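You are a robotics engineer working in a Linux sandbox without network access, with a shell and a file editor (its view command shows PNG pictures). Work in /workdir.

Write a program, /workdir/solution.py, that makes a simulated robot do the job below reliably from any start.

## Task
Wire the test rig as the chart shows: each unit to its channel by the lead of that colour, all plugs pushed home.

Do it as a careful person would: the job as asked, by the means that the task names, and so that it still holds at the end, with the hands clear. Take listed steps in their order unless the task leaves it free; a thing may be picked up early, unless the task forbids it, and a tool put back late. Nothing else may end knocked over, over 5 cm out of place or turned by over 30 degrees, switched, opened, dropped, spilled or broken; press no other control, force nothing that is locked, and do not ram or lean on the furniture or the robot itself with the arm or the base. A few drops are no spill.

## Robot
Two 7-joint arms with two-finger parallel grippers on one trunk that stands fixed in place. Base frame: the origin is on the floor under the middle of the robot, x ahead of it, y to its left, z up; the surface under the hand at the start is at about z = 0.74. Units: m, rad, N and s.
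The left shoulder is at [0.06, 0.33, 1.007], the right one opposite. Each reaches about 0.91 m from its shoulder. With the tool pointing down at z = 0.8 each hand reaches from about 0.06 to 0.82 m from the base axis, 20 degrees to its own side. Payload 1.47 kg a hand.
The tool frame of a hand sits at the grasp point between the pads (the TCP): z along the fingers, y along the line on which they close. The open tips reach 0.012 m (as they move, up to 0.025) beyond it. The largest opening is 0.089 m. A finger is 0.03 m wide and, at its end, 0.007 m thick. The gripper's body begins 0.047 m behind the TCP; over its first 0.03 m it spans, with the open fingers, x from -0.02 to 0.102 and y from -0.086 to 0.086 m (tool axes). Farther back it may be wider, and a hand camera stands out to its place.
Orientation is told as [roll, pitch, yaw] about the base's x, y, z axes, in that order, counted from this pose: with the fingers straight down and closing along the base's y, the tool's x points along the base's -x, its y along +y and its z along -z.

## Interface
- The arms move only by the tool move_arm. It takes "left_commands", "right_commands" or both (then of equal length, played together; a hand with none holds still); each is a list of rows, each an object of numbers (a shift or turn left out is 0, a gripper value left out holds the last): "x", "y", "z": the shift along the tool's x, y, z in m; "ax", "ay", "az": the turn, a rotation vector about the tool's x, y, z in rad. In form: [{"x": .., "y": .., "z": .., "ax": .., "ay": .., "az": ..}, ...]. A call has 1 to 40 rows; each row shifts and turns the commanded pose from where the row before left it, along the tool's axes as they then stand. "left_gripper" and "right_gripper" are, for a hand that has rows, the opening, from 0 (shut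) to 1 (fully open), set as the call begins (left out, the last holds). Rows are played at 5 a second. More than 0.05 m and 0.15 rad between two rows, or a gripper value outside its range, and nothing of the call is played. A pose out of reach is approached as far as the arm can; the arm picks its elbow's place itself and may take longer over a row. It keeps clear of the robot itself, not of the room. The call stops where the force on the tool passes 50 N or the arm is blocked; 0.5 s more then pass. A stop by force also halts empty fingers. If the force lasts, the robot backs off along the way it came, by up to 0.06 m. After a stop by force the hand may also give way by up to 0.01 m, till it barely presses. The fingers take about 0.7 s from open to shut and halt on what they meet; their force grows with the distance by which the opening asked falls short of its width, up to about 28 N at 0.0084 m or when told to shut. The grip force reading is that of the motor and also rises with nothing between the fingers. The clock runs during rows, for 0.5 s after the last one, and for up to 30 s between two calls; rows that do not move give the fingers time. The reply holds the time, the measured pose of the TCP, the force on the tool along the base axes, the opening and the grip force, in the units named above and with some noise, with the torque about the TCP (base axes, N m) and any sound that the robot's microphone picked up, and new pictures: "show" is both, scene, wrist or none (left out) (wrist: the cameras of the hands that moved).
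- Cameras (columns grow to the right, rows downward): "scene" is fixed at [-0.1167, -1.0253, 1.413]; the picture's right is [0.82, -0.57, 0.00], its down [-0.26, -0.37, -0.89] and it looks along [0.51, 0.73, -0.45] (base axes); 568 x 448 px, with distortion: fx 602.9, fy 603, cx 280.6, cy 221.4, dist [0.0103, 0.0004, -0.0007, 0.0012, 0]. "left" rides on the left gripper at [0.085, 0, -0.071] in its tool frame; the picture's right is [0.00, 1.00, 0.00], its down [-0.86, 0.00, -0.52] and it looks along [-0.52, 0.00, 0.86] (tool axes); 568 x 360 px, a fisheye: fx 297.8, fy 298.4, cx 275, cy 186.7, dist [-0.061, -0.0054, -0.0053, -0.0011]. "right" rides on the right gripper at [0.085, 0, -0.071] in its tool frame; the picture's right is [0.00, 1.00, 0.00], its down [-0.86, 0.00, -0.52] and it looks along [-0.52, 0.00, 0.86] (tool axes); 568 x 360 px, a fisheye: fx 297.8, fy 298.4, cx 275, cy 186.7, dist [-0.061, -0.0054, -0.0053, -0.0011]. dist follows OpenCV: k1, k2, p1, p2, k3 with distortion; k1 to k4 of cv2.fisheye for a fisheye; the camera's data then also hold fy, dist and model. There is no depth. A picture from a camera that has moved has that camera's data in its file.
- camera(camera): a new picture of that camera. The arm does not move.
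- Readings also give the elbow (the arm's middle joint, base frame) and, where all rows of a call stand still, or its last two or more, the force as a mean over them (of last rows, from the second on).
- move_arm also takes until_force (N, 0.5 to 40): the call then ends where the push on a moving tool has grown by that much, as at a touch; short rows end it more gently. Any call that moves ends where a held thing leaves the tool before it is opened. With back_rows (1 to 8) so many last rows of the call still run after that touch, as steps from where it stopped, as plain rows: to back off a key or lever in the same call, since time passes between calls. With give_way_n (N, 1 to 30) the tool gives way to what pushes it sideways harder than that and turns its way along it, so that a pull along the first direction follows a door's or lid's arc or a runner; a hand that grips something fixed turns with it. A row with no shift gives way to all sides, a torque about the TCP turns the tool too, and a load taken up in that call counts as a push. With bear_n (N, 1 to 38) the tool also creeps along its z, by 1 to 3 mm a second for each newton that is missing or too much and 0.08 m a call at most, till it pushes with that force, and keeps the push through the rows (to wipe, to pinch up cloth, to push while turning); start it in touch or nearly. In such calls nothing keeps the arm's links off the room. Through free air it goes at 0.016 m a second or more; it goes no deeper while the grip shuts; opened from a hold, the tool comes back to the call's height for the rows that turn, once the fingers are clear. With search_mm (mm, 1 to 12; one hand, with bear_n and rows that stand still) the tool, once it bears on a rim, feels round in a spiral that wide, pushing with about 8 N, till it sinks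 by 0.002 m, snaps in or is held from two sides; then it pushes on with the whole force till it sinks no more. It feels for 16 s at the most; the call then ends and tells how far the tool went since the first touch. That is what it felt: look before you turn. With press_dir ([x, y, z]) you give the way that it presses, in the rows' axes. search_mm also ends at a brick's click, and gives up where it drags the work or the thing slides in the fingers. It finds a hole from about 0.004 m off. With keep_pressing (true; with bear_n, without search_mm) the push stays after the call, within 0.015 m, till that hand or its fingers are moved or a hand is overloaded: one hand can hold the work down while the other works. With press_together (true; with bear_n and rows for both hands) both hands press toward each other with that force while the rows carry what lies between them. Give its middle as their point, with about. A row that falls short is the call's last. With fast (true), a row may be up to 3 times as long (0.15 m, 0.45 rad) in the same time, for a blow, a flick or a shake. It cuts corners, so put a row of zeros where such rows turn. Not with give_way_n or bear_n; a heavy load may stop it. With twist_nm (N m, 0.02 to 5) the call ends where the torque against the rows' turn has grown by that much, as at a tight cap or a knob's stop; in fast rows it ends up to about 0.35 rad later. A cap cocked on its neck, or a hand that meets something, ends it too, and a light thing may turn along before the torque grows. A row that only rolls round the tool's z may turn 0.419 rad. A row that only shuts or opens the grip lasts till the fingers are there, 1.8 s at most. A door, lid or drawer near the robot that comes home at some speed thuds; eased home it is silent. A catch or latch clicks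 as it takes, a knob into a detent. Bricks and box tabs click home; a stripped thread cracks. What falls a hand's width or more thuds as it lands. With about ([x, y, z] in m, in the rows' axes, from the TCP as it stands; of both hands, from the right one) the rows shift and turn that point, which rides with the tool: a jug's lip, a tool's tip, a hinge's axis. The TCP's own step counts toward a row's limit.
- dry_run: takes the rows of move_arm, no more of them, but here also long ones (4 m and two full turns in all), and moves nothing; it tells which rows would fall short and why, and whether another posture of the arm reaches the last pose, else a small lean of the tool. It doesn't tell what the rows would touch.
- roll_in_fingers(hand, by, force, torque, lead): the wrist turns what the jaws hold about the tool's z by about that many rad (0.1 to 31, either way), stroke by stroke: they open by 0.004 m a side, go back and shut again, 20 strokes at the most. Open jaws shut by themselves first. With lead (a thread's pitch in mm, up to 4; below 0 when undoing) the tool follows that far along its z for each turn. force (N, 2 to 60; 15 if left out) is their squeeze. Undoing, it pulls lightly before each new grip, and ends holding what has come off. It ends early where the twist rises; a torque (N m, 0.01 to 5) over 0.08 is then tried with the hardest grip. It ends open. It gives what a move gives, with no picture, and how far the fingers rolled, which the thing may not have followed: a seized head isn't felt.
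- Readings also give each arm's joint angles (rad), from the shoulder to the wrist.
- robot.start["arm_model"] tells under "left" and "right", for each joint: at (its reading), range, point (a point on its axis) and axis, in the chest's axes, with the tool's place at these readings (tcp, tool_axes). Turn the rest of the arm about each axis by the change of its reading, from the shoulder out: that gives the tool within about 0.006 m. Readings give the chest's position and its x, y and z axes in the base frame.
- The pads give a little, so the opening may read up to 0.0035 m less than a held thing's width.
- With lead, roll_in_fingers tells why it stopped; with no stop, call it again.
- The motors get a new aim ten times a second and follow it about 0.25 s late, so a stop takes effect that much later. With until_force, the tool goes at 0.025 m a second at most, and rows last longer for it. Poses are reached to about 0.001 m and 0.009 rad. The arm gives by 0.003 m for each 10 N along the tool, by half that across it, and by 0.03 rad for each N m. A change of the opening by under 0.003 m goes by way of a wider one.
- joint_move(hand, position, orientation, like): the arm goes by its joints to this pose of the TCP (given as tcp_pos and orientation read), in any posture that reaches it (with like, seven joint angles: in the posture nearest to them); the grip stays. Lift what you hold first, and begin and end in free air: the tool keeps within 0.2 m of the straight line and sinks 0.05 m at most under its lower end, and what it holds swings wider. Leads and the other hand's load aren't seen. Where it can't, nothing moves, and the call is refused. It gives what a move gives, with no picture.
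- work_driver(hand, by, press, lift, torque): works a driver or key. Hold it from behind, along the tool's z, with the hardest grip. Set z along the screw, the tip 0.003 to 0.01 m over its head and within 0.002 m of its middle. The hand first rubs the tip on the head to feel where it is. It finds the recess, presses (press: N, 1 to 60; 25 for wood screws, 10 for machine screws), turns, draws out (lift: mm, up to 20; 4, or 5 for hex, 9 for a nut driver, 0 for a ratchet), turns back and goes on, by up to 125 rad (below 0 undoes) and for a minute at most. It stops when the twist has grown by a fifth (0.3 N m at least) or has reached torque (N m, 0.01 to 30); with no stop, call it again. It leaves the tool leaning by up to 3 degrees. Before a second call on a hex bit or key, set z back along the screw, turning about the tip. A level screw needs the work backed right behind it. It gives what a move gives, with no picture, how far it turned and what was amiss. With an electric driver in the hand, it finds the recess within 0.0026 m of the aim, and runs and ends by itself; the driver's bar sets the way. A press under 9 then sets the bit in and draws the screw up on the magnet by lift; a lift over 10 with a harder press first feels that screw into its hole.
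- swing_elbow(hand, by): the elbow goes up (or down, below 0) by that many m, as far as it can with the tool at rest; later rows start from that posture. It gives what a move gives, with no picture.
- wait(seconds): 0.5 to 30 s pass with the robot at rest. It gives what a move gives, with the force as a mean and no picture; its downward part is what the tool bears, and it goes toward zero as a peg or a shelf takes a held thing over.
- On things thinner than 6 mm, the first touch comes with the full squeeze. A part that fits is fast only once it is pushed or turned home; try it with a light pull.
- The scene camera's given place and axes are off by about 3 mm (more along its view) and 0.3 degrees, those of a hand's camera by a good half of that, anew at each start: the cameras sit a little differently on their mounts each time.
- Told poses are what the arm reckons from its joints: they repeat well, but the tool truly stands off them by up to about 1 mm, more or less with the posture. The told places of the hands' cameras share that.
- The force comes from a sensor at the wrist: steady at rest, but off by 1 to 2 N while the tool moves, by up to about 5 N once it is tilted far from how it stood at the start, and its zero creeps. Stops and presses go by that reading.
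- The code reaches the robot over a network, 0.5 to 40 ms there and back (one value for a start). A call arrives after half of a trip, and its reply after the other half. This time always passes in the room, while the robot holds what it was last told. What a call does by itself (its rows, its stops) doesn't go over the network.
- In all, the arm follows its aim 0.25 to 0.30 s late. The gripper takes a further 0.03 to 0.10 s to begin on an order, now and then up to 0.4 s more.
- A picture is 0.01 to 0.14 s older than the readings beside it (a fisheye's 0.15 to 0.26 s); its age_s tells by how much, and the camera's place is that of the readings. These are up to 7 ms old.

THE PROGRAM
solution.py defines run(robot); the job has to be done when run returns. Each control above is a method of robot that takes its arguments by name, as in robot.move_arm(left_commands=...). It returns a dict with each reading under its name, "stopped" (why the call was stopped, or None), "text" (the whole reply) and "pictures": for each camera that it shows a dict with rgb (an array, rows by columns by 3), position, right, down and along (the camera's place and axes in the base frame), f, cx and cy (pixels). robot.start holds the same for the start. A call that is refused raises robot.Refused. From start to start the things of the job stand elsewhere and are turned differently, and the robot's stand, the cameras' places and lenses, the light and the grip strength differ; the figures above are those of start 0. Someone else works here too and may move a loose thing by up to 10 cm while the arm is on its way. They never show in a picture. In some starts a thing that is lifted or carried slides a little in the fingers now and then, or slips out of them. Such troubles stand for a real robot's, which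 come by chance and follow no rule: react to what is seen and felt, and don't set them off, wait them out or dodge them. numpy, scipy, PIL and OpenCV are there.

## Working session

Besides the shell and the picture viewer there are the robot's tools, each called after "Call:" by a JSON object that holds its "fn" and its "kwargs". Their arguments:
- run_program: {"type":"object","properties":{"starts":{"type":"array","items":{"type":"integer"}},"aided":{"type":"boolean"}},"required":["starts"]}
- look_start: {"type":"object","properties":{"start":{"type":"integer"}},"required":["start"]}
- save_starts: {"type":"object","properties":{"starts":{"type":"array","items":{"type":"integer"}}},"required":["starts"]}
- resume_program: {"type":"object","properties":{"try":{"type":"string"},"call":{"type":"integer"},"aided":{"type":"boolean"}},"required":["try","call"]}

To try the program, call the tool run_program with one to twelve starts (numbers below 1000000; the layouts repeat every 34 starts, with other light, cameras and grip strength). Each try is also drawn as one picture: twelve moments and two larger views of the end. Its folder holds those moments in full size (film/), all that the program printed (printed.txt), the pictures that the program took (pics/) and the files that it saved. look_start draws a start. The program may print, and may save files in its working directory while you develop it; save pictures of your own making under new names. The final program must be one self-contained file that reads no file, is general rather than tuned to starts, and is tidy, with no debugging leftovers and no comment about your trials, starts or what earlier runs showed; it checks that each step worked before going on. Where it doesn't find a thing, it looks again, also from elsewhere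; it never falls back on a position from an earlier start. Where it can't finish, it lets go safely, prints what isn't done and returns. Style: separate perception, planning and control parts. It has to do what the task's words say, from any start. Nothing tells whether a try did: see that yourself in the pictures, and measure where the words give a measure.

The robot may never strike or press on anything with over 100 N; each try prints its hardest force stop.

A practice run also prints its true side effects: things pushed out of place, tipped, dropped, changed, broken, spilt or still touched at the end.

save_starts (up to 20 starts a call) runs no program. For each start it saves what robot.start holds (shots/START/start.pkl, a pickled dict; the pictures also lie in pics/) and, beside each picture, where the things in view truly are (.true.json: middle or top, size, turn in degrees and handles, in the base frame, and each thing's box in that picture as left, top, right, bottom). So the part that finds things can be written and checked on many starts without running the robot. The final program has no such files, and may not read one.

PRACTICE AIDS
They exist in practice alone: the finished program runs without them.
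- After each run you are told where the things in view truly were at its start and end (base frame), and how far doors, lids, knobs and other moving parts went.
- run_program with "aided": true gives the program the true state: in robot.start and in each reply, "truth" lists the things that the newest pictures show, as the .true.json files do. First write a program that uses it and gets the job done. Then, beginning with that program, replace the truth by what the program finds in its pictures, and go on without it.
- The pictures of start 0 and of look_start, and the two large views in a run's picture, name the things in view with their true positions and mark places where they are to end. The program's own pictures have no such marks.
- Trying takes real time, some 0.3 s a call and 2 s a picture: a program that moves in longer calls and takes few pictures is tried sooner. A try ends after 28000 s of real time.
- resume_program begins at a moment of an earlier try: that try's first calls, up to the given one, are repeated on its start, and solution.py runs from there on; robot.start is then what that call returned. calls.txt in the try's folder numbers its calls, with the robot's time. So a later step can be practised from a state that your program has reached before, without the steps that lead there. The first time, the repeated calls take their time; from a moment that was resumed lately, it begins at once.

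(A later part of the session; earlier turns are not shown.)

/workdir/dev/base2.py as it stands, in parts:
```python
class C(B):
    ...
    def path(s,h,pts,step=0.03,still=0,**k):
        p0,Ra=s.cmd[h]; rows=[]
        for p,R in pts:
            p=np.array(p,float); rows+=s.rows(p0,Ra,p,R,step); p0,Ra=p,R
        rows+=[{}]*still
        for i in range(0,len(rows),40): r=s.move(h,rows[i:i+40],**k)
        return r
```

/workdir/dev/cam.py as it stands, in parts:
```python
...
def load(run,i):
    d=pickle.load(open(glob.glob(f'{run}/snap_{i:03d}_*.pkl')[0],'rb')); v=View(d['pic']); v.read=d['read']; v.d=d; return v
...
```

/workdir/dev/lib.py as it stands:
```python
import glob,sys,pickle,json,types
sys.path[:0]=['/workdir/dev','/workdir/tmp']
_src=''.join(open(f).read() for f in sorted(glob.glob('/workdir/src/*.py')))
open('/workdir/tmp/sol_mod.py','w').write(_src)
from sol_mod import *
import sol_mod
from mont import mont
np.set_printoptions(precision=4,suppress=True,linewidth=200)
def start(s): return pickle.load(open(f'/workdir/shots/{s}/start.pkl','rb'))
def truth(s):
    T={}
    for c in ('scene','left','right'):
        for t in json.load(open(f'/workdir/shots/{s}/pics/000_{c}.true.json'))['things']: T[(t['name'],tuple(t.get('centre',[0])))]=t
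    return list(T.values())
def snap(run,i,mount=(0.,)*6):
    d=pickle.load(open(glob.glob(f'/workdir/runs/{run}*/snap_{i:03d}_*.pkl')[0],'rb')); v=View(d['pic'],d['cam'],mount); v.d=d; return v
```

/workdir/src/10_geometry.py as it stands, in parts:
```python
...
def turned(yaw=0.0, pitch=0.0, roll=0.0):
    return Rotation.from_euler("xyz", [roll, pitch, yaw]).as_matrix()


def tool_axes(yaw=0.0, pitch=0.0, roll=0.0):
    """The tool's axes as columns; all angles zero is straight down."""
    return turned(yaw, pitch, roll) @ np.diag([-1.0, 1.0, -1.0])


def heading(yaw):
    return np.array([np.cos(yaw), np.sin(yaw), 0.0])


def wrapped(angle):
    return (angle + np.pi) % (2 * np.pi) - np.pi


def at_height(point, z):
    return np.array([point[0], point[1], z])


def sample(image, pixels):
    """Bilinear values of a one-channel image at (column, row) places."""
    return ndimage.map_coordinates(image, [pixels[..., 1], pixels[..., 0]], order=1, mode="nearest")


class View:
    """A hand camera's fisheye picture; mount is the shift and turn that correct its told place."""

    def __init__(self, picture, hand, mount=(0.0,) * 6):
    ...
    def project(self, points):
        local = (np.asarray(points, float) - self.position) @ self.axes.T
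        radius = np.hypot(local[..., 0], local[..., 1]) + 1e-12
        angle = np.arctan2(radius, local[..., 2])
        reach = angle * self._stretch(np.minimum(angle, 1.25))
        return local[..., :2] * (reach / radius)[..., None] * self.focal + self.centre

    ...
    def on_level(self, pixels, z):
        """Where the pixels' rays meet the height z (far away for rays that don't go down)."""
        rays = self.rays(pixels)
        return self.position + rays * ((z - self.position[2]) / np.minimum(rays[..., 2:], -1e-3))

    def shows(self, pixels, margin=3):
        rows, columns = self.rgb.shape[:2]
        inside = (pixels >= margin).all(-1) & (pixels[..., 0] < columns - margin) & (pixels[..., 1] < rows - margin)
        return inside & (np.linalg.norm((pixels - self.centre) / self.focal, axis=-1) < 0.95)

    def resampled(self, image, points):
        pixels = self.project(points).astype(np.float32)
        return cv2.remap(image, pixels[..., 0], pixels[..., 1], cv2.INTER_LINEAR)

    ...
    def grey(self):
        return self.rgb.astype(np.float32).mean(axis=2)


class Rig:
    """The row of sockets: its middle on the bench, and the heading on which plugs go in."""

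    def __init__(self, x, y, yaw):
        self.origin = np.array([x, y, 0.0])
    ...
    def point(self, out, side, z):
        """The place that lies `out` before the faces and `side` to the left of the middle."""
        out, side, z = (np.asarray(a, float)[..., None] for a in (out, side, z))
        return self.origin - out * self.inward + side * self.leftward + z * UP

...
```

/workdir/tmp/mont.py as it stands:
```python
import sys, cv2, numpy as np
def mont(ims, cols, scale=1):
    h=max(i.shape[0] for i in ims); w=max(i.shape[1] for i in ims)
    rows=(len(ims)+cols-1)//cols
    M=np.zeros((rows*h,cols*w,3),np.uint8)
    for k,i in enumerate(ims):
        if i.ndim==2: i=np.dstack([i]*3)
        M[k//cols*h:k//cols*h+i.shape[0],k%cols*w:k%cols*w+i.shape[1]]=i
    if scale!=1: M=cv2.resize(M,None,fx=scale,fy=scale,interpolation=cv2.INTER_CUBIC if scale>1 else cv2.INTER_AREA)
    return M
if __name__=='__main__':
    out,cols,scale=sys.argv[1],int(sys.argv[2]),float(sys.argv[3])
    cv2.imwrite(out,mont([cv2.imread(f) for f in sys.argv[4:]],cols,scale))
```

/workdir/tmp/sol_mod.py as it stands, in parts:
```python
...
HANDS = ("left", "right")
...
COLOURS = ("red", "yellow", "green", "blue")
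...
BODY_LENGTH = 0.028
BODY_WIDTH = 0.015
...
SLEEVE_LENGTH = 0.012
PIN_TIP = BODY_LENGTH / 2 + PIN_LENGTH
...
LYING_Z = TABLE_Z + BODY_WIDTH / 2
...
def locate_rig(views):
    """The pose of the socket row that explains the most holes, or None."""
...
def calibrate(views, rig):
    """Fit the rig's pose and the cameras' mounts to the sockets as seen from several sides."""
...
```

View /workdir/tmp/a.png

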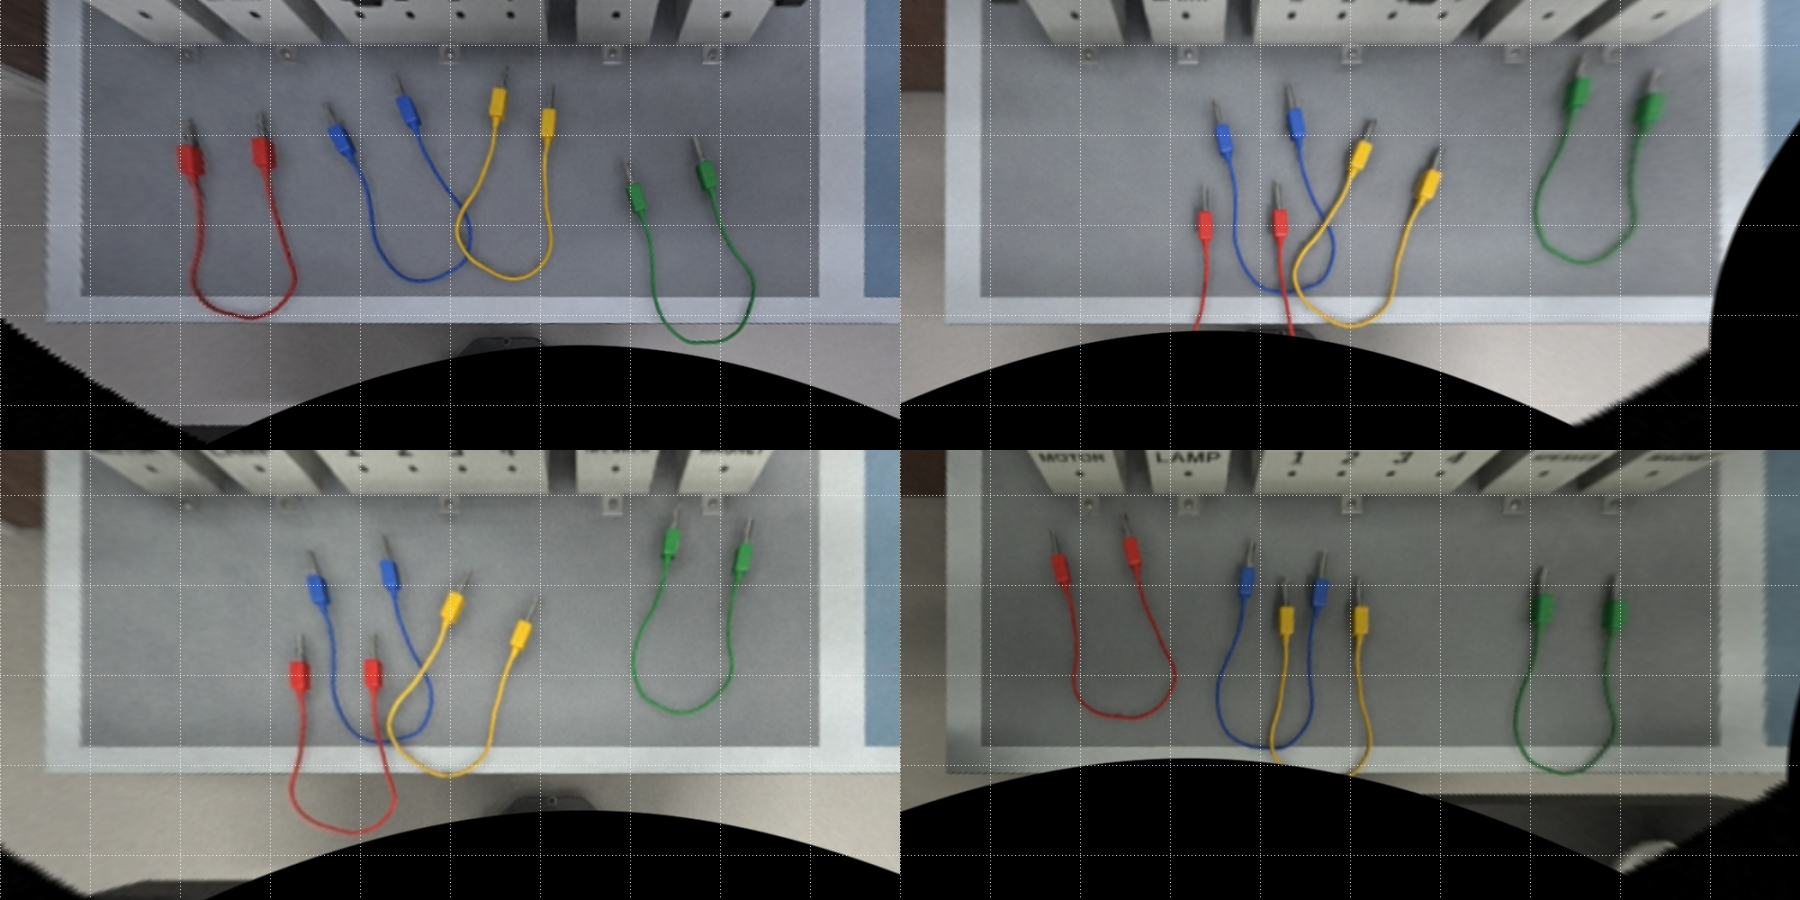

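```bash
cd /workdir; python3 - <<'E'
s=open('src/10_geometry.py').read()
s=s.replace('''        return self.rgb.astype(np.float32).mean(axis=2)

''','''        return self.rgb.astype(np.float32).mean(axis=2)

    @cached_property
    def colours(self):
        return ColourMaps(self.rgb)

''')
open('src/10_geometry.py','w').write(s)
E
cat > src/22_plugs.py <<'E'
# ======================================================================
# Perception: plugs and cables
# ======================================================================

class ColourMaps:
    """For each lead's colour: how strongly a pixel shows it, and the pixels that do."""

    HUES = {"red": (0, 21), "yellow": (47, 22), "green": (133, 35), "blue": (224, 24)}

    def __init__(self, rgb):
        image = cv2.GaussianBlur(rgb.astype(np.float32), (0, 0), 0.6)
        top, bottom = image.max(axis=2), image.min(axis=2)
        neutral = image[(top > 50) & (top < 235) & (bottom > 0.78 * top)]
        if len(neutral):
            image = image / np.median(neutral / neutral.mean(axis=1, keepdims=True), axis=0)
        hue, saturation, value = cv2.split(cv2.cvtColor(image, cv2.COLOR_RGB2HSV))
        chroma = saturation * value
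        self.strength, self.mask = {}, {}
        for colour, (middle, spread) in self.HUES.items():
            off = np.abs((hue - middle + 180) % 360 - 180)
            self.strength[colour] = chroma * np.clip(2.5 - 2 * off / spread, 0, 1)
            self.mask[colour] = (off < spread) & (saturation > (0.45 if colour == "red" else 0.36)) & (chroma > 18)

    def foreign(self, colour):
        return np.any([mask for other, mask in self.mask.items() if other != colour], axis=0)


@dataclass(eq=False)
class Plug:
    colour: str
    centre: np.ndarray
    axes: np.ndarray
    quality: float = 0.0

    @property
    def yaw(self):
        return np.arctan2(self.axes[1, 0], self.axes[0, 0])

    def along(self, distance):
        return self.centre + np.asarray(distance)[..., None] * self.axes[:, 0]


CORNER_RADIUS = 0.002
BODY_CORE = np.array(list(itertools.product((-1, 1), repeat=3))) * (
    np.array([BODY_LENGTH, BODY_WIDTH, BODY_WIDTH]) / 2 - CORNER_RADIUS)


def plug_outline(view, plug):
    """Points on the outline of body and sleeve as the view has it, and their normals (plug's frame)."""
    eye = (view.position - plug.centre) @ plug.axes

    def pixels_of(local):
        return view.project(plug.centre + local @ plug.axes.T).astype(np.float32)

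    def outside(local, others):
        hull = cv2.convexHull(pixels_of(others))
        return np.array([cv2.pointPolygonTest(hull, tuple(map(float, p)), True) < -1.5 for p in pixels_of(local)])

    corners = BODY_CORE[cv2.convexHull(pixels_of(BODY_CORE), returnPoints=False).ravel()]
    body, sleeve = [], []
    for a, b in zip(corners, np.roll(corners, -1, axis=0)):
        normal = np.cross(a - eye, b - eye)
        seen_length = np.linalg.norm(normal) / np.linalg.norm(eye)
        normal *= np.sign(normal @ a) / np.linalg.norm(normal)
        count = int(round(seen_length / 0.0012))
        body += [(a + (b - a) * (k + 0.5) / count + CORNER_RADIUS * normal, normal) for k in range(count)]
    across = np.array([0.0, eye[2], -eye[1]]) / np.hypot(eye[1], eye[2])
    for share, normal in itertools.product(np.linspace(0, 1, 9), (across, -across)):
        middle = np.array([-BODY_LENGTH / 2 - share * SLEEVE_LENGTH, 0.0, 0.0])
        sleeve.append((middle + (0.0040 - 0.0015 * share) * normal, normal))
    body, sleeve = np.array(body), np.array(sleeve)
    outline = np.concatenate([body[outside(body[:, 0], sleeve[:, 0])], sleeve[outside(sleeve[:, 0], body[:, 0])]])
    return outline[:, 0], outline[:, 1]


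def outline_edges(view, plug, reach):
    """Seek the colour's edge within `reach` pixels of the outline, where no other lead hides it.

    Gives the outline's points, the edges' pixels, the normals in the picture, and which were found.
    """
    local, normals = plug_outline(view, plug)
    pixels = view.project(plug.centre + local @ plug.axes.T)
    outward = view.project(plug.centre + (local + 1e-4 * normals) @ plug.axes.T) - pixels
    outward /= np.linalg.norm(outward, axis=1, keepdims=True)
    steps = np.arange(-reach - 1, reach + 1.01, 0.25)
    probes = pixels[:, None] + steps[:, None] * outward[:, None]
    strength = view.colours.strength[plug.colour]
    profile = sample(strength, probes)
    fall, steps = profile[:, :-8] - profile[:, 8:], steps[4:-4]
    peak = fall.max(axis=1, keepdims=True)
    weight = np.clip(fall - 0.6 * peak, 0, None) * (np.abs(steps - steps[fall.argmax(axis=1), None]) < 2)
    edges = pixels + outward * (weight @ steps / (weight.sum(axis=1) + 1e-9))[:, None]
    level = np.percentile(sample(strength, view.project(plug.centre + 0.6 * BODY_CORE @ plug.axes.T)), 75)
    found = peak[:, 0] > max(0.14 * level, 5)
    hidden = sample(view.colours.foreign(plug.colour).astype(np.float32), probes).max(axis=1) > 0.5
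    plain = view.shows(pixels) & ~hidden
    return local[plain], edges[plain], outward[plain], found[plain]


def fit_plug(views, guess, spread, reaches=(0.004, 0.003, 0.002, 0.001)):
    """Fit a plug's outline to the views.

    spread is how far it may lie from the guess along and about its own axes; 0 holds that axis.
    """
    spread = np.asarray(spread, float)
    free = np.flatnonzero(spread)

    def posed(values):
        change = np.zeros(6)
        change[free] = values * spread[free]
        return Plug(guess.colour, guess.centre + guess.axes @ change[:3],
                    guess.axes @ Rotation.from_rotvec(change[3:]).as_matrix())

    def misses(plug, edge_sets):
        return np.concatenate([((view.project(plug.centre + local @ plug.axes.T) - edges) * outward).sum(axis=1)[found]
                               for view, (local, edges, outward, found) in zip(views, edge_sets)])

    values = np.zeros(len(free))
    scales = [view.focal[0] / np.linalg.norm(guess.centre - view.position) for view in views]
    for reach in reaches:
        edge_sets = [outline_edges(view, posed(values), max(2.5, round(reach * scale)))
                     for view, scale in zip(views, scales)]
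        values = least_squares(lambda v: np.concatenate([misses(posed(v), edge_sets) / 0.7, v]),
                               values, loss="soft_l1", max_nfev=12).x
    plug = posed(values)
    plug.quality = (np.abs(misses(plug, edge_sets)) < 1.2).sum() / max(45 * len(views), sum(len(e[0]) for e in edge_sets))
    return plug


def on_bench(rig, points):
    out, side = rig.out(points), rig.side(points)
    return (out > -0.002) & (out < 0.40) & (np.abs(side) < 0.46)


def loose_plugs(view, rig, colour, seated):
    """The plugs of a colour that the view shows lying on the bench, best first."""
    cell = 0.001
    out, side = np.mgrid[-0.06:0.36:cell, -0.48:0.48:cell]
    grid = rig.point(out, side, LYING_Z)
    own = view.colours.mask[colour].astype(np.uint8)
    bridged = cv2.morphologyEx(own, cv2.MORPH_CLOSE, np.ones((13, 13), np.uint8)) & view.colours.foreign(colour)
    body = cv2.morphologyEx(own | bridged, cv2.MORPH_CLOSE, np.ones((3, 3), np.uint8))
    depth = cv2.distanceTransform(view.resampled(body, grid), cv2.DIST_L2, 5) * cell
    labels, count = ndimage.label(depth > 0.0058)
    evidence = own + 0.4 * view.colours.foreign(colour).astype(np.float32)
    plugs = []
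    for label in range(1, count + 1):
        blob = labels == label
        centre = np.average(grid[blob], axis=0, weights=depth[blob] - 0.005)
        if not on_bench(rig, centre) or any(
                np.linalg.norm(view.on_level(view.project(seated_plug(rig, socket, colour).centre), LYING_Z) - centre) < 0.012
                for socket in seated):
            continue
        yaw = max(np.radians(np.arange(0, 360, 6)), key=lambda a: likeness(view, evidence, centre, a))
        plug = fit_plug([view], Plug(colour, centre, turned(yaw)), (0.01, 0.01, 0, 0, 0, 0.5))
        if plug.quality > 0.5:
            plugs.append(plug)
    return distinct(sorted(plugs, key=lambda plug: -plug.quality))


def likeness(view, evidence, centre, yaw):
    """How well a plug of that heading explains the colour: on body, sleeve and cable, not beside them."""
    on = [(x, y) for x in (-11, -4, 4, 11) for y in (-5, 5)] + [(x, 0) for x in range(-36, -15, 2)]
    off = [(x, y) for x in (-22, -8, 0, 8) for y in (-13, 13)] + [(x, 0) for x in range(20, 36, 3)]
    on, off = (sample(evidence, view.project(centre + 0.001 * np.array(p) @ turned(yaw)[:, :2].T)) for p in (on, off))
    return on.sum() - 0.7 * off.sum()


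def distinct(plugs):
    kept = []
    for plug in plugs:
        if all(np.linalg.norm(plug.centre - other.centre) > 0.014 for other in kept):
            kept.append(plug)
    return kept


def seated_plug(rig, socket, colour):
    return Plug(colour, rig.sockets[socket] - rig.inward * BODY_LENGTH / 2, turned(rig.yaw))


E
cat > tmp/t3.py <<'E'
import sys; sys.path.insert(0,'dev')
from lib import *
import time
R=pickle.load(open('tmp/rigs.pkl','rb')); E=[]
t0=time.time()
for s in range(34):
    rig=Rig(*R[s][0]); d=start(s)
    for h in HANDS:
        v=View(d['pictures'][h],h,R[s][1][h])
        for c in COLOURS:
            T=[(np.array(t['centre'])-0.009*heading(np.radians(t['yaw']+90)),np.radians(t['yaw']+90)) for t in truth(s) if t['name']==c+' plug']
            P=loose_plugs(v,rig,c,[])
            for p in P:
                t=min(T,key=lambda t:np.linalg.norm(t[0]-p.centre)); e=(p.centre-t[0])@p.axes*1000; dist=np.linalg.norm((p.centre-v.position)[:2])
                if np.abs(e).max()>8 or abs(wrapped(p.yaw-t[1]))>0.15: print('bad',s,h,c,e,np.degrees(wrapped(p.yaw-t[1])),p.quality,dist)
                else: E.append([e[0],e[1],np.degrees(wrapped(p.yaw-t[1])),p.quality,dist])
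            for t in T:
                if not any(np.linalg.norm(t[0]-p.centre)<0.008 for p in P) and v.shows(v.project(t[0]),15): print('miss',s,h,c,v.project(t[0]))
E=np.array(E); print(time.time()-t0,len(E))
for m in (E[:,4]<0.25,E[:,4]>=0.25): print(E[m].mean(0),E[m].std(0),np.abs(E[m]).max(0),E[m,3].min())
# in hand
for run,idx in (('005',[9,10,11]),('008',[3,8,18,23,28,33,38])):
  for i in idx:
    v=snap(run,i); m=R[0][1][v.hand] if v.hand=='right' else np.array([ 0.0001,  0.0016, -0.002 ,  0.0026, -0.0002, -0.0025]); v=snap(run,i,m); r=v.d['read']; h=v.hand
    p=np.array(r[h+'_tcp_pos']); o=r[h+'_orientation']; A=turned(o[2],o[1],o[0])
    t=min([t for t in v.d['r']['truth'] if 'plug' in t['name']],key=lambda t:np.linalg.norm(t['centre']-p))
    f=fit_plug([v],Plug(t['name'].split()[0],p+A@[0.005,0,-0.0195],A),(0.006,0.002,0.006,0,0.2,0.02),(0.008,0.004,0.002,0.001))
    print(run,i,h,f.along(0.009),t['centre'],np.degrees(np.arcsin(f.axes[2,0])).round(1),t['tilt'],round(f.quality,2),'tip',f.along(PIN_TIP))
E
python3 tmp/t3.py
```

```text
bad 0 left green [7.1001 2.5286 0.5   ] -169.65556284207193 0.6666666666666666 0.47200772983927414
miss 1 left yellow [ 32.3148 109.7883]
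bad 1 left green [ 2.0969 -7.9938  0.5   ] -27.67178163486477 0.6229508196721312 0.5232366412824357
miss 1 left green [ 16.8158 113.4618]
miss 1 left blue [132.9963  93.1739]
miss 1 left blue [91.6401 88.3064]
bad 2 left green [-2.6517 -3.7556  0.5   ] -8.929849415157515 0.5555555555555556 0.4042001780303166
miss 3 left yellow [99.2256 68.5439]
bad 3 left green [ 0.2492 -4.8979  0.5   ] -19.383366107850694 0.6896551724137931 0.49269867492591457
miss 3 left green [ 31.238  115.5099]
miss 3 left blue [127.6476  55.8416]
miss 6 left yellow [81.8075 94.7593]
miss 7 left yellow [124.5544 107.8712]
bad 7 left green [ 0.764  -6.1933  0.5   ] -14.849585071060263 0.6551724137931034 0.4872258754938929
bad 7 left green [ 0.2065 -5.6738  0.5   ] -11.901429183924504 0.5483870967741935 0.4128319755532667
bad 8 left yellow [-2.3213 -5.0895  0.5   ] -9.778065341326249 0.5303030303030303 0.2799651083335011
miss 9 left yellow [129.397  102.8499]
miss 10 left yellow [133.1984 111.7076]
miss 10 left yellow [ 91.5876 120.8653]
miss 11 left green [ 30.6287 113.079 ]
miss 12 left yellow [ 87.3109 147.337 ]
bad 12 left green [-1.1973 -4.4461  0.5   ] -9.860011323105313 0.8888888888888888 0.48975155407864884
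bad 12 left green [-0.9685 -5.7767  0.5   ] -13.704664453406957 0.578125 0.4129852731966017
bad 13 left green [-1.3898 -6.6392  0.5   ] -14.049228272921507 0.578125 0.4075780617267056
bad 16 left green [-2.4494 -4.3992  0.5   ] -8.666366126798387 1.0 0.5346642313292521
bad 18 left green [-0.5701 -3.7651  0.5   ] -11.388369399444048 0.8 0.4736529421257402
miss 20 left yellow [ 93.627  126.1797]
bad 22 left yellow [-0.6797 -4.1843  0.5   ] -12.292648891813625 0.5757575757575758 0.36041793999449023
bad 22 left green [ 2.425  -9.7316  0.5   ] -22.8584102014502 0.7333333333333333 0.5126936431766452
miss 22 left blue [151.454  117.8757]
bad 24 left green [-1.5253 -5.4523  0.5   ] -12.162708370494904 0.7796610169491526 0.528850322580596
miss 26 left green [ 71.3133 137.8078]
miss 26 left green [ 46.7793 145.5655]
miss 27 left blue [96.1079 33.4867]
miss 28 left green [32.4942 48.5597]
bad 28 right red [-1.2727  1.5324  0.5   ] 11.07004223311378 0.8852459016393442 0.4519115463373874
bad 29 left yellow [-2.7951 -4.7797  0.5   ] -10.840143223280172 0.6153846153846154 0.4075351563587037
bad 31 right red [-2.3133  2.7939  0.5   ] 11.734759209937062 0.9454545454545454 0.570078406140613
bad 32 left green [-2.4842 -7.1396  0.5   ] -13.740621657875037 0.546875 0.4280276997493111
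bad 32 left green [-2.152  -5.5058  0.5   ] -8.69799202796465 0.5076923076923077 0.350407407393573
miss 33 left yellow [ 95.542  126.2889]
bad 33 left green [-1.0228 -8.9589  0.5   ] -21.108065674466612 0.6935483870967742 0.4998521165494878
miss 33 left green [ 55.4863 106.385 ]
miss 33 left green [ 34.5319 120.663 ]
29.66411828994751 496
[-1.716  -0.9893 -0.2586  0.9524  0.1458] [1.188  1.2928 1.9279 0.0991 0.057 ] [4.8741 4.3042 6.3851 1.     0.2492] 0.5072463768115942
[-1.9571 -1.0613 -0.3754  0.9139  0.3655] [1.3903 2.25   4.1913 0.1434 0.075 ] [5.1493 5.8565 8.5159 1.     0.5477] 0.5074626865671642
005 9 left [0.4867 0.1909 0.7462] [0.485, 0.191, 0.748] 14.4 90 0.82 tip [0.5205 0.1939 0.7549]
005 10 left [0.4875 0.1906 0.779 ] [0.486, 0.191, 0.781] 15.5 90 0.82 tip [0.521  0.1936 0.7883]
005 11 left [0.5654 0.2007 0.7749] [0.563, 0.201, 0.776] 15.0 90 0.82 tip [0.5992 0.2005 0.784 ]
008 3 right [ 0.5668 -0.2698  0.7782] [0.564, -0.27, 0.78] 13.4 90 0.94 tip [ 0.6008 -0.2699  0.7863]
008 8 left [ 0.5691 -0.0647  0.7766] [0.566, -0.065, 0.778] 18.3 89 0.82 tip [ 0.6023 -0.0644  0.7876]
008 18 right [ 0.5697 -0.0158  0.7788] [0.566, -0.016, 0.781] 12.1 90 0.87 tip [ 0.604  -0.0162  0.7862]
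008 23 right [ 0.5672 -0.3811  0.7767] [0.564, -0.382, 0.779] 13.0 90 0.9 tip [ 0.6013 -0.3816  0.7846]
008 28 right [ 0.5682 -0.1163  0.7776] [0.565, -0.117, 0.78] 12.6 89 0.84 tip [ 0.6024 -0.1168  0.7853]
008 33 right [ 0.5663 -0.1662  0.7775] [0.564, -0.167, 0.78] 10.6 90 0.84 tip [ 0.6007 -0.1667  0.7839]
008 38 left [0.5604 0.09   0.7858] [0.564, 0.091, 0.78] 52.6 89 0.75 tip [0.5816 0.0891 0.8136]
```

```bash
cd /workdir; cat >> dev/lib.py <<'E'
def overlay(v,plug,half=60,k=5,reach=3):
    c=v.project(plug.centre).round().astype(int)
    M=np.array([[k,0,-(c[0]-half)*k],[0,k,-(c[1]-half)*k]],float)
    im=cv2.warpAffine(v.rgb[...,::-1].copy(),M,(2*half*k,2*half*k),flags=cv2.INTER_CUBIC)
    im=np.clip(im*1.5,0,255).astype(np.uint8)
    loc,ed,out,f=outline_edges(v,plug,reach)
    for p in v.project(plug.centre+loc@plug.axes.T): cv2.circle(im,tuple(((p-c+half)*k).round().astype(int).tolist()),1,(255,255,255),-1)
    for p in ed[f]: cv2.circle(im,tuple(((p-c+half)*k).round().astype(int).tolist()),1,(255,255,0),-1)
    cv2.circle(im,tuple(((v.project(plug.along(PIN_TIP))-c+half)*k).round().astype(int).tolist()),2,(255,0,255),-1)
    return im
def true_plug(t):
    A=turned(np.radians(t['yaw']+90),np.radians(90-t['tilt']))
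    return Plug(t['name'].split()[0],np.array(t['centre'])+A[:,0]*(0.035-PIN_TIP),A)
E
cat > tmp/t4.py <<'E'
import sys; sys.path.insert(0,'dev')
from lib import *
R=pickle.load(open('tmp/rigs.pkl','rb'))
m=np.array([ 0.0001,  0.0016, -0.002 ,  0.0026, -0.0002, -0.0025]); ims=[]
for i in (6,7,8,10):
    v=snap('005',i,m); p=np.array(v.d['read']['left_tcp_pos'])
    t=min([t for t in v.d['r']['truth'] if 'plug' in t['name']],key=lambda t:np.linalg.norm(t['centre']-p)); print(t)
    ims.append(overlay(v,true_plug(t),75,3))
for s,c in ((7,'yellow'),(3,'blue')):
    v=View(start(s)['pictures']['left'],'left',R[s][1]['left'])
    for t in truth(s):
        if t['name']==c+' plug': ims.append(overlay(v,true_plug(t),25,9))
cv2.imwrite('tmp/a.png',mont(ims,4))
E
python3 tmp/t4.py
```

```text
{'name': 'red plug', 'centre': [0.485, 0.191, 0.747], 'size': [0.015, 0.015, 0.07], 'yaw': -84.0, 'tilt': 90, 'foot_top_z': [0.74, 0.755]}
{'name': 'red plug', 'centre': [0.485, 0.191, 0.747], 'size': [0.015, 0.015, 0.07], 'yaw': -84.0, 'tilt': 90, 'foot_top_z': [0.74, 0.755]}
{'name': 'red plug', 'centre': [0.485, 0.191, 0.747], 'size': [0.015, 0.015, 0.07], 'yaw': -84.0, 'tilt': 90, 'foot_top_z': [0.74, 0.755]}
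{'name': 'red plug', 'centre': [0.486, 0.191, 0.781], 'size': [0.015, 0.015, 0.07], 'yaw': -84.0, 'tilt': 90, 'foot_top_z': [0.773, 0.788]}
```

View /workdir/tmp/a.png

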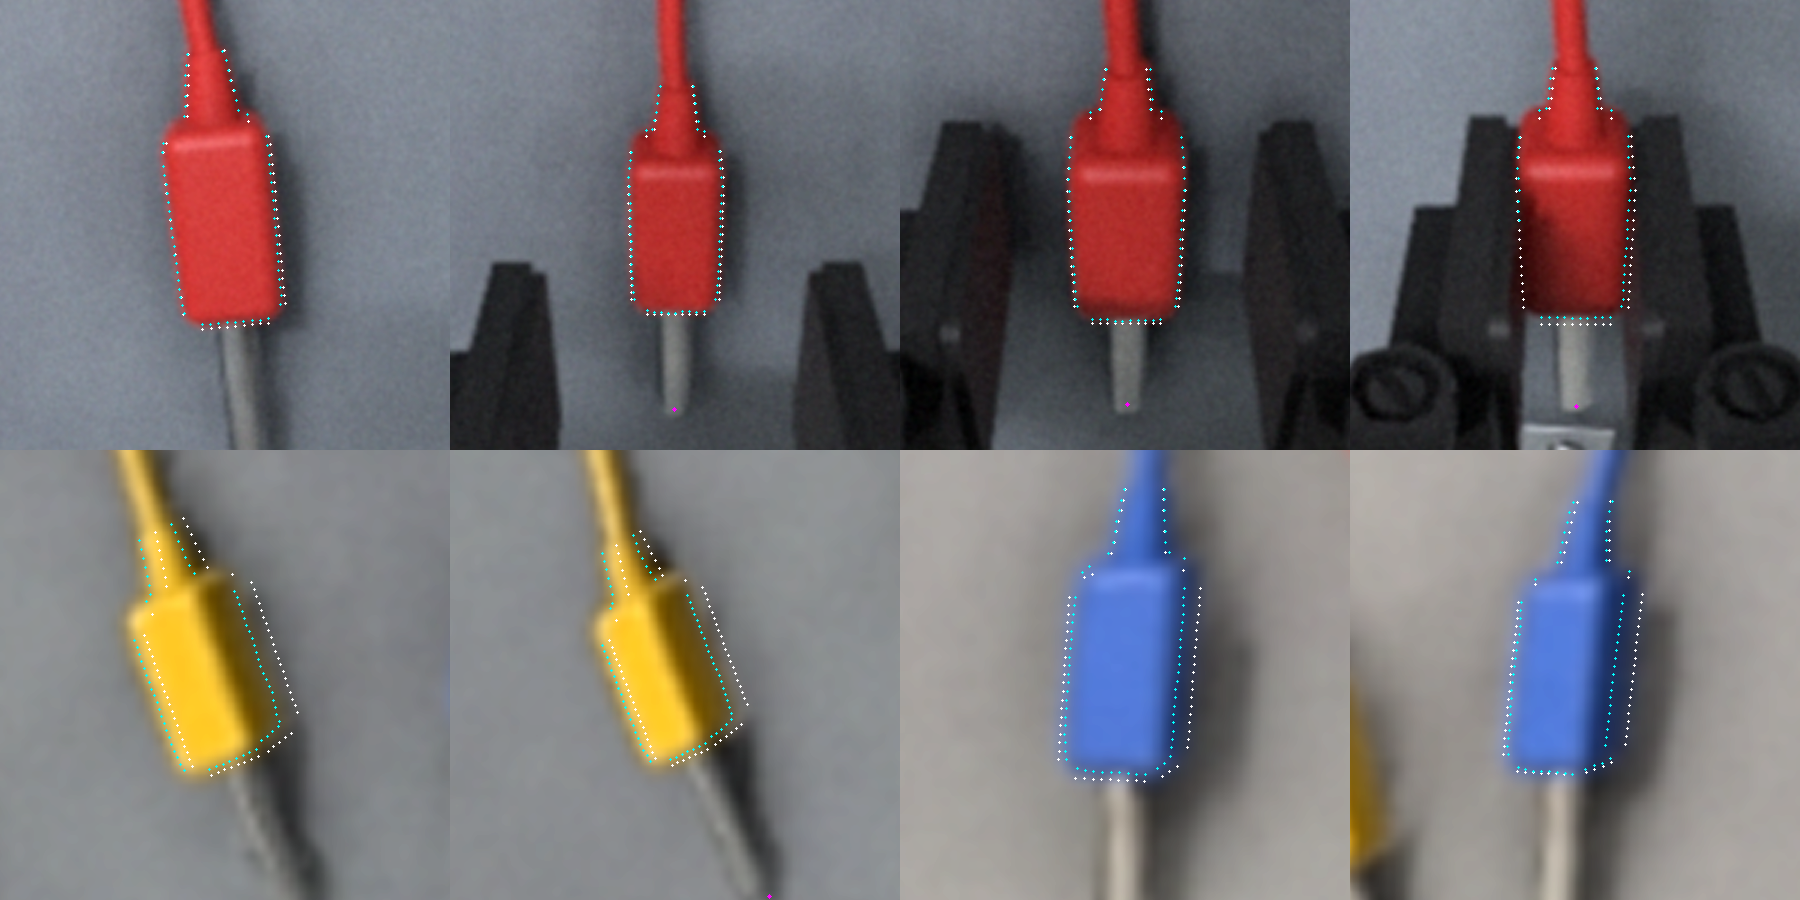

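```bash
cd /workdir; python3 - <<'E'
s=open('src/22_plugs.py').read()
s=s.replace('''    body, sleeve = [], []
    for a, b in zip(corners, np.roll(corners, -1, axis=0)):
        normal = np.cross(a - eye, b - eye)
        seen_length = np.linalg.norm(normal) / np.linalg.norm(eye)
        normal *= np.sign(normal @ a) / np.linalg.norm(normal)
        count = int(round(seen_length / 0.0012))
        body += [(a + (b - a) * (k + 0.5) / count + CORNER_RADIUS * normal, normal) for k in range(count)]
''','''    following = np.roll(corners, -1, axis=0)
    normals = np.cross(corners - eye, following - eye)
    seen_lengths = np.linalg.norm(normals, axis=1) / np.linalg.norm(eye)
    normals = unit(normals) * np.sign((normals * corners).sum(axis=1, keepdims=True))
    body, sleeve = [], []
    for a, b, length, normal, before in zip(corners, following, seen_lengths, normals, np.roll(normals, 1, axis=0)):
        bend = np.arccos(np.clip(normal @ before, -1, 1))
        rounding = [unit(before + share * (normal - before)) for share in shares(bend / 0.4)]
        body += [(a + CORNER_RADIUS * outward, outward) for outward in rounding]
        body += [(a + share * (b - a) + CORNER_RADIUS * normal, normal) for share in shares(length / 0.0012)]
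''')
s=s.replace("self.strength[colour] = chroma * np.clip","self.strength[colour] = chroma / (value + DIM) * np.clip")
s=s.replace("found = peak[:, 0] > max(0.14 * level, 5)","found = peak[:, 0] > max(0.14 * level, 0.04)")
s=s.replace("CORNER_RADIUS = 0.002\n","CORNER_RADIUS = 0.0025\nDIM = 40\n")
open('src/22_plugs.py','w').write(s)
s=open('src/10_geometry.py').read()
s=s.replace('''def at_height(''','''def unit(vectors):
    return vectors / (np.linalg.norm(vectors, axis=-1, keepdims=True) + 1e-12)


def shares(count):
    """The middles of about so many equal parts of 0..1."""
    count = int(round(count))
    return (np.arange(count) + 0.5) / max(count, 1)


def at_height(''')
open('src/10_geometry.py','w').write(s)
s=open('tmp/t3.py').read()
s=s.replace("t0=time.time()","t0=time.time(); sol_mod.DIM=float(sys.argv[1])").replace("range(34)","range(0,34,2)")
open('tmp/t3.py','w').write(s)
E
(python3 tmp/t3.py 20 > tmp/o1 & python3 tmp/t3.py 60 > tmp/o2; wait); cat tmp/o1 tmp/o2
```

```text
bad 0 left green [6.4032 0.5116 0.5   ] -158.01070009573684 0.8260869565217391 0.47094258422789365
bad 22 left green [-0.853  -1.6332  0.5   ] -9.877063093370284 1.0 0.5043550093668366
8.782366752624512 269
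[-1.2759 -0.6344 -0.1356  0.9712  0.1451] [1.1526 0.997  0.7822 0.042  0.0549] [3.6673 3.0557 2.3325 1.     0.2465] 0.8625
[-1.4289 -0.8425 -0.4617  0.9721  0.37  ] [1.2476 1.5446 2.2606 0.045  0.0747] [4.0064 4.3483 7.6001 1.     0.5338] 0.8607594936708861
005 9 left [0.4813 0.1903 0.7506] [0.485, 0.191, 0.748] -1.2 90 0.89 tip [0.5162 0.1931 0.7499]
005 10 left [0.4826 0.19   0.7825] [0.486, 0.191, 0.781] -2.8 90 0.88 tip [0.5174 0.1931 0.7809]
005 11 left [0.5608 0.2008 0.7785] [0.563, 0.201, 0.776] -0.2 90 0.86 tip [0.5958 0.2005 0.7784]
008 3 right [ 0.5624 -0.2696  0.7812] [0.564, -0.27, 0.78] 1.9 90 0.93 tip [ 0.5974 -0.2695  0.7823]
008 8 left [ 0.5612 -0.0654  0.7823] [0.566, -0.065, 0.778] -4.7 89 0.75 tip [ 0.5961 -0.0661  0.7795]
008 18 right [ 0.5663 -0.0157  0.7811] [0.566, -0.016, 0.781] 2.8 90 0.82 tip [ 0.6013 -0.0162  0.7828]
008 23 right [ 0.5587 -0.3817  0.7829] [0.564, -0.382, 0.779] -4.2 90 0.75 tip [ 0.5935 -0.3829  0.7803]
008 28 right [ 0.5607 -0.1163  0.783 ] [0.565, -0.117, 0.78] -4.4 89 0.75 tip [ 0.5956 -0.1171  0.7803]
008 33 right [ 0.5601 -0.1666  0.7821] [0.564, -0.167, 0.78] -3.3 90 0.81 tip [ 0.595  -0.1676  0.7801]
008 38 left [0.5594 0.0901 0.7824] [0.564, 0.091, 0.78] -5.5 89 0.75 tip [0.5942 0.089  0.7791]
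bad 0 left green [6.7286 0.9958 0.5   ] -160.13884162604455 0.8 0.4713448848752621
bad 22 left green [-0.9093 -1.974   0.5   ] -10.133156688573846 1.0 0.5046589445735485
8.791404247283936 269
[-1.4496 -0.6759 -0.1735  0.9897  0.145 ] [1.1479 1.0238 0.8546 0.0221 0.0549] [3.8131 3.2592 2.5165 1.     0.2464] 0.875
[-1.5999 -0.8667 -0.5529  0.9898  0.37  ] [1.2516 1.617  2.4789 0.0211 0.0747] [4.2098 4.4402 8.4485 1.     0.534 ] 0.8831168831168831
005 9 left [0.483  0.1904 0.7492] [0.485, 0.191, 0.748] 3.3 90 0.89 tip [0.5179 0.1933 0.7512]
005 10 left [0.484  0.1901 0.7815] [0.486, 0.191, 0.781] 1.6 90 0.89 tip [0.5189 0.193  0.7824]
005 11 left [0.5622 0.2007 0.7775] [0.563, 0.201, 0.776] 5.2 90 0.85 tip [0.5971 0.2003 0.7807]
008 3 right [ 0.564  -0.2697  0.7801] [0.564, -0.27, 0.78] 6.2 90 0.96 tip [ 0.5988 -0.2697  0.7839]
008 8 left [ 0.564  -0.0651  0.7801] [0.566, -0.065, 0.778] 0.0 89 0.78 tip [ 0.599  -0.0655  0.7801]
008 18 right [ 0.5676 -0.0158  0.7803] [0.566, -0.016, 0.781] 6.0 90 0.92 tip [ 0.6024 -0.0161  0.7839]
008 23 right [ 0.5617 -0.3815  0.7806] [0.564, -0.382, 0.779] 0.9 90 0.86 tip [ 0.5967 -0.3826  0.7812]
008 28 right [ 0.5627 -0.1166  0.7815] [0.565, -0.117, 0.78] -0.5 89 0.82 tip [ 0.5977 -0.1175  0.7812]
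008 33 right [ 0.5634 -0.1661  0.7796] [0.564, -0.167, 0.78] 2.7 90 0.9 tip [ 0.5983 -0.1665  0.7813]
008 38 left [0.5609 0.0901 0.7813] [0.564, 0.091, 0.78] -2.9 89 0.75 tip [0.5958 0.0891 0.7795]
```

```bash
cd /workdir; cat > src/40_arms.py <<'E'
# ======================================================================
# Control: the arms
# ======================================================================

FULL_OPENING = 0.0887
SWIFT, CARRYING, SLOW, CREEPING = 0.045, 0.022, 0.005, 0.002


class Arms:
    """Moves the hands through poses [x, y, z, yaw, pitch, roll], and keeps the newest readings."""

    def __init__(self, robot):
        self.robot = robot
        self.reading = robot.start
        self.heard = ""
        self.mounts = {hand: np.zeros(6) for hand in HANDS}
        self.aim = {hand: np.zeros(6) for hand in HANDS}
        self.aim = {hand: self.pose(hand) for hand in HANDS}
        self._doubt = {hand: 0.5 for hand in HANDS}

    def pose(self, hand):
        roll, pitch, yaw = self.reading[f"{hand}_orientation"]
        yaw = self.aim[hand][3] + wrapped(yaw - self.aim[hand][3])
        return np.array([*self.reading[f"{hand}_tcp_pos"], yaw, pitch, roll])

    def opening(self, hand):
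        return self.reading[f"{hand}_opening"]

    def force(self, hand):
        return np.array(self.reading[f"{hand}_ft_force"])

    def look(self, hand):
        return View(self.robot.camera(camera=hand)["pictures"][hand], hand, self.mounts[hand])

    def move(self, hand, *poses, **options):
        return self.move_all({hand: poses}, **options)

    def grip(self, hand, opening):
        self.move(hand, opening=opening, rest=1, free=False)

    def move_all(self, ways, step=SWIFT, opening=None, rest=0, free=True, **options):
        """Go through each hand's poses, then rest for some rows. True if nothing cut that short.

        free says that the move ends in free air, so the readings tell where the arm really aims.
        """
        tracks = {hand: self._track(hand, poses, step) for hand, poses in ways.items()}
        count = max(len(track) for track in tracks.values()) - 1 + rest
        for hand, track in tracks.items():
            track += [track[-1]] * (count + 1 - len(track))
            if opening is not None:
                options[f"{hand}_gripper"] = float(min(opening / FULL_OPENING, 1.0))
        self.heard = ""
        for first in range(0, count, 40):
            parts = {hand: track[first:first + 41] for hand, track in tracks.items()}
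            self.reading = self.robot.move_arm(
                **{f"{hand}_commands": self._rows(part) for hand, part in parts.items()}, **options)
            self.heard += str(self.reading.get("heard") or "")
            if not all([self._arrived(hand, part[-1], free) for hand, part in parts.items()]):
                return False
        for hand in ways if free else ():
            self.aim[hand] = self.aim[hand] + self._doubt[hand] * (self.pose(hand) - self.aim[hand])
            self._doubt[hand] = max(0.2, self._doubt[hand] / (1 + self._doubt[hand]))
        return True

    def _arrived(self, hand, goal, free):
        self.aim[hand] = (self.aim[hand] + goal) / 2
        pose = self.pose(hand)
        miss = np.linalg.norm(pose[:3] - goal[:3]) + 0.08 * np.linalg.norm(pose[3:] - goal[3:])
        arrived = not self.reading["stopped"] and miss < (0.008 if free else 0.03)
        self.aim[hand] = goal if arrived else pose
        if not arrived:
            self._doubt[hand] = 0.8
        return arrived

    def _track(self, hand, poses, step):
        track = [self.aim[hand]]
        for goal in poses:
            change = goal - track[-1]
            count = int(np.ceil(max(np.linalg.norm(change[:3]) / step, np.linalg.norm(change[3:]) / 0.13, 1e-6)))
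            track += list(np.linspace(track[-1], goal, count + 1)[1:])
        return track

    @staticmethod
    def _rows(track):
        rows = []
        for before, after in zip(track, track[1:]):
            axes = tool_axes(*before[3:])
            shift = (after[:3] - before[:3]) @ axes
            turn = Rotation.from_matrix(axes.T @ tool_axes(*after[3:])).as_rotvec()
            rows.append(dict(zip(("x", "y", "z", "ax", "ay", "az"), np.round([*shift, *turn], 7).tolist())))
        return rows


E
python3 - <<'E'
s=open('src/10_geometry.py').read()
s=s.replace('''def at_height(point, z):
    return np.array([point[0], point[1], z])
''','''def at_height(point, z):
    """A point or pose, moved to the height z."""
    return np.array([point[0], point[1], z, *point[3:]])


def pose_at(position, yaw=0.0, pitch=0.0):
    return np.array([*position, yaw, pitch, 0.0])


def shifted(pose, shift):
    return pose + np.array([*shift, 0.0, 0.0, 0.0])
''')
open('src/10_geometry.py','w').write(s)
E
cat > dev/logger.py <<'E'


# ---- development logger ----
import pickle as _pickle, time as _time, traceback as _tb
_run = run
class _Proxy:
    def __init__(s, robot):
        s._r = robot; s.Refused = robot.Refused; s.log = []
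        s.start = {k: v for k, v in robot.start.items() if k != 'truth'}
        s.log.append(('start', {}, robot.start, []))
    def __getattr__(s, name):
        f = getattr(s._r, name)
        def call(**k):
            r = f(**k)
            s.log.append((name, k, r, [fr.name for fr in _tb.extract_stack()[-7:-1]]))
            return {k: v for k, v in r.items() if k != 'truth'}
        return call
def run(robot):
    global _P
    _P = _Proxy(robot); t0 = _time.time()
    try:
        _run(_P)
    finally:
        _pickle.dump(dict(log=_P.log, notes=_NOTES), open('log.pkl', 'wb'))
        open('notes.txt', 'w').write('\n'.join(f'{n} {t}' for n, t, _ in _NOTES) + '\n')
        print('real time', round(_time.time() - t0))
_NOTES = []
def _note(text, data=None):
    _NOTES.append((len(_P.log) - 1, text, data))
E
cat > tmp/survey.py <<'E'
def run(robot):
    arms=Arms(robot)
    views=[View(robot.start['pictures'][h],h) for h in HANDS]
    rig=locate_rig(views)
    for out,side,z,yaw,pitch in [(0.08,0.20,0.89,-0.4,-0.3),(0.06,0.235,0.87,0,-0.5),(0.055,0.18,0.82,0,0),(0.07,0.17,0.86,0.6,-0.2)]:
        print(arms.move_all({h:[pose_at(rig.point(out,SIDE[h]*side,z),rig.yaw+SIDE[h]*yaw,pitch)] for h in HANDS},rest=2))
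        views+=[arms.look(h) for h in HANDS]
    rig,arms.mounts=calibrate(views,rig); print(rig.origin,rig.yaw)
    print(arms.move_all({h:[pose_at([0.27,SIDE[h]*0.47,1.05],SIDE[h]*0.6)] for h in HANDS}))
    h='left' if rig.origin[1]>0 else 'right'
    print(arms.move(h,pose_at(rig.point(0.09,0,0.9),0,-0.5),rest=2)); arms.look(h)
    print(arms.move(h,pose_at(rig.point(0.07,0,1.02),0,-0.8),rest=2)); arms.look(h)
    print(arms.move(h,pose_at(rig.point(0.10,0,1.05),0,0.25),rest=1)); arms.look(h)
    r=robot.dry_run(**{h+'_commands':[{'z':0.2},{'az':SIDE[h]*2.0}]}); open('dry.txt','w').write(str(r))
E
cat src/*.py tmp/survey.py dev/logger.py > solution.py
```

```text
(no output)
```

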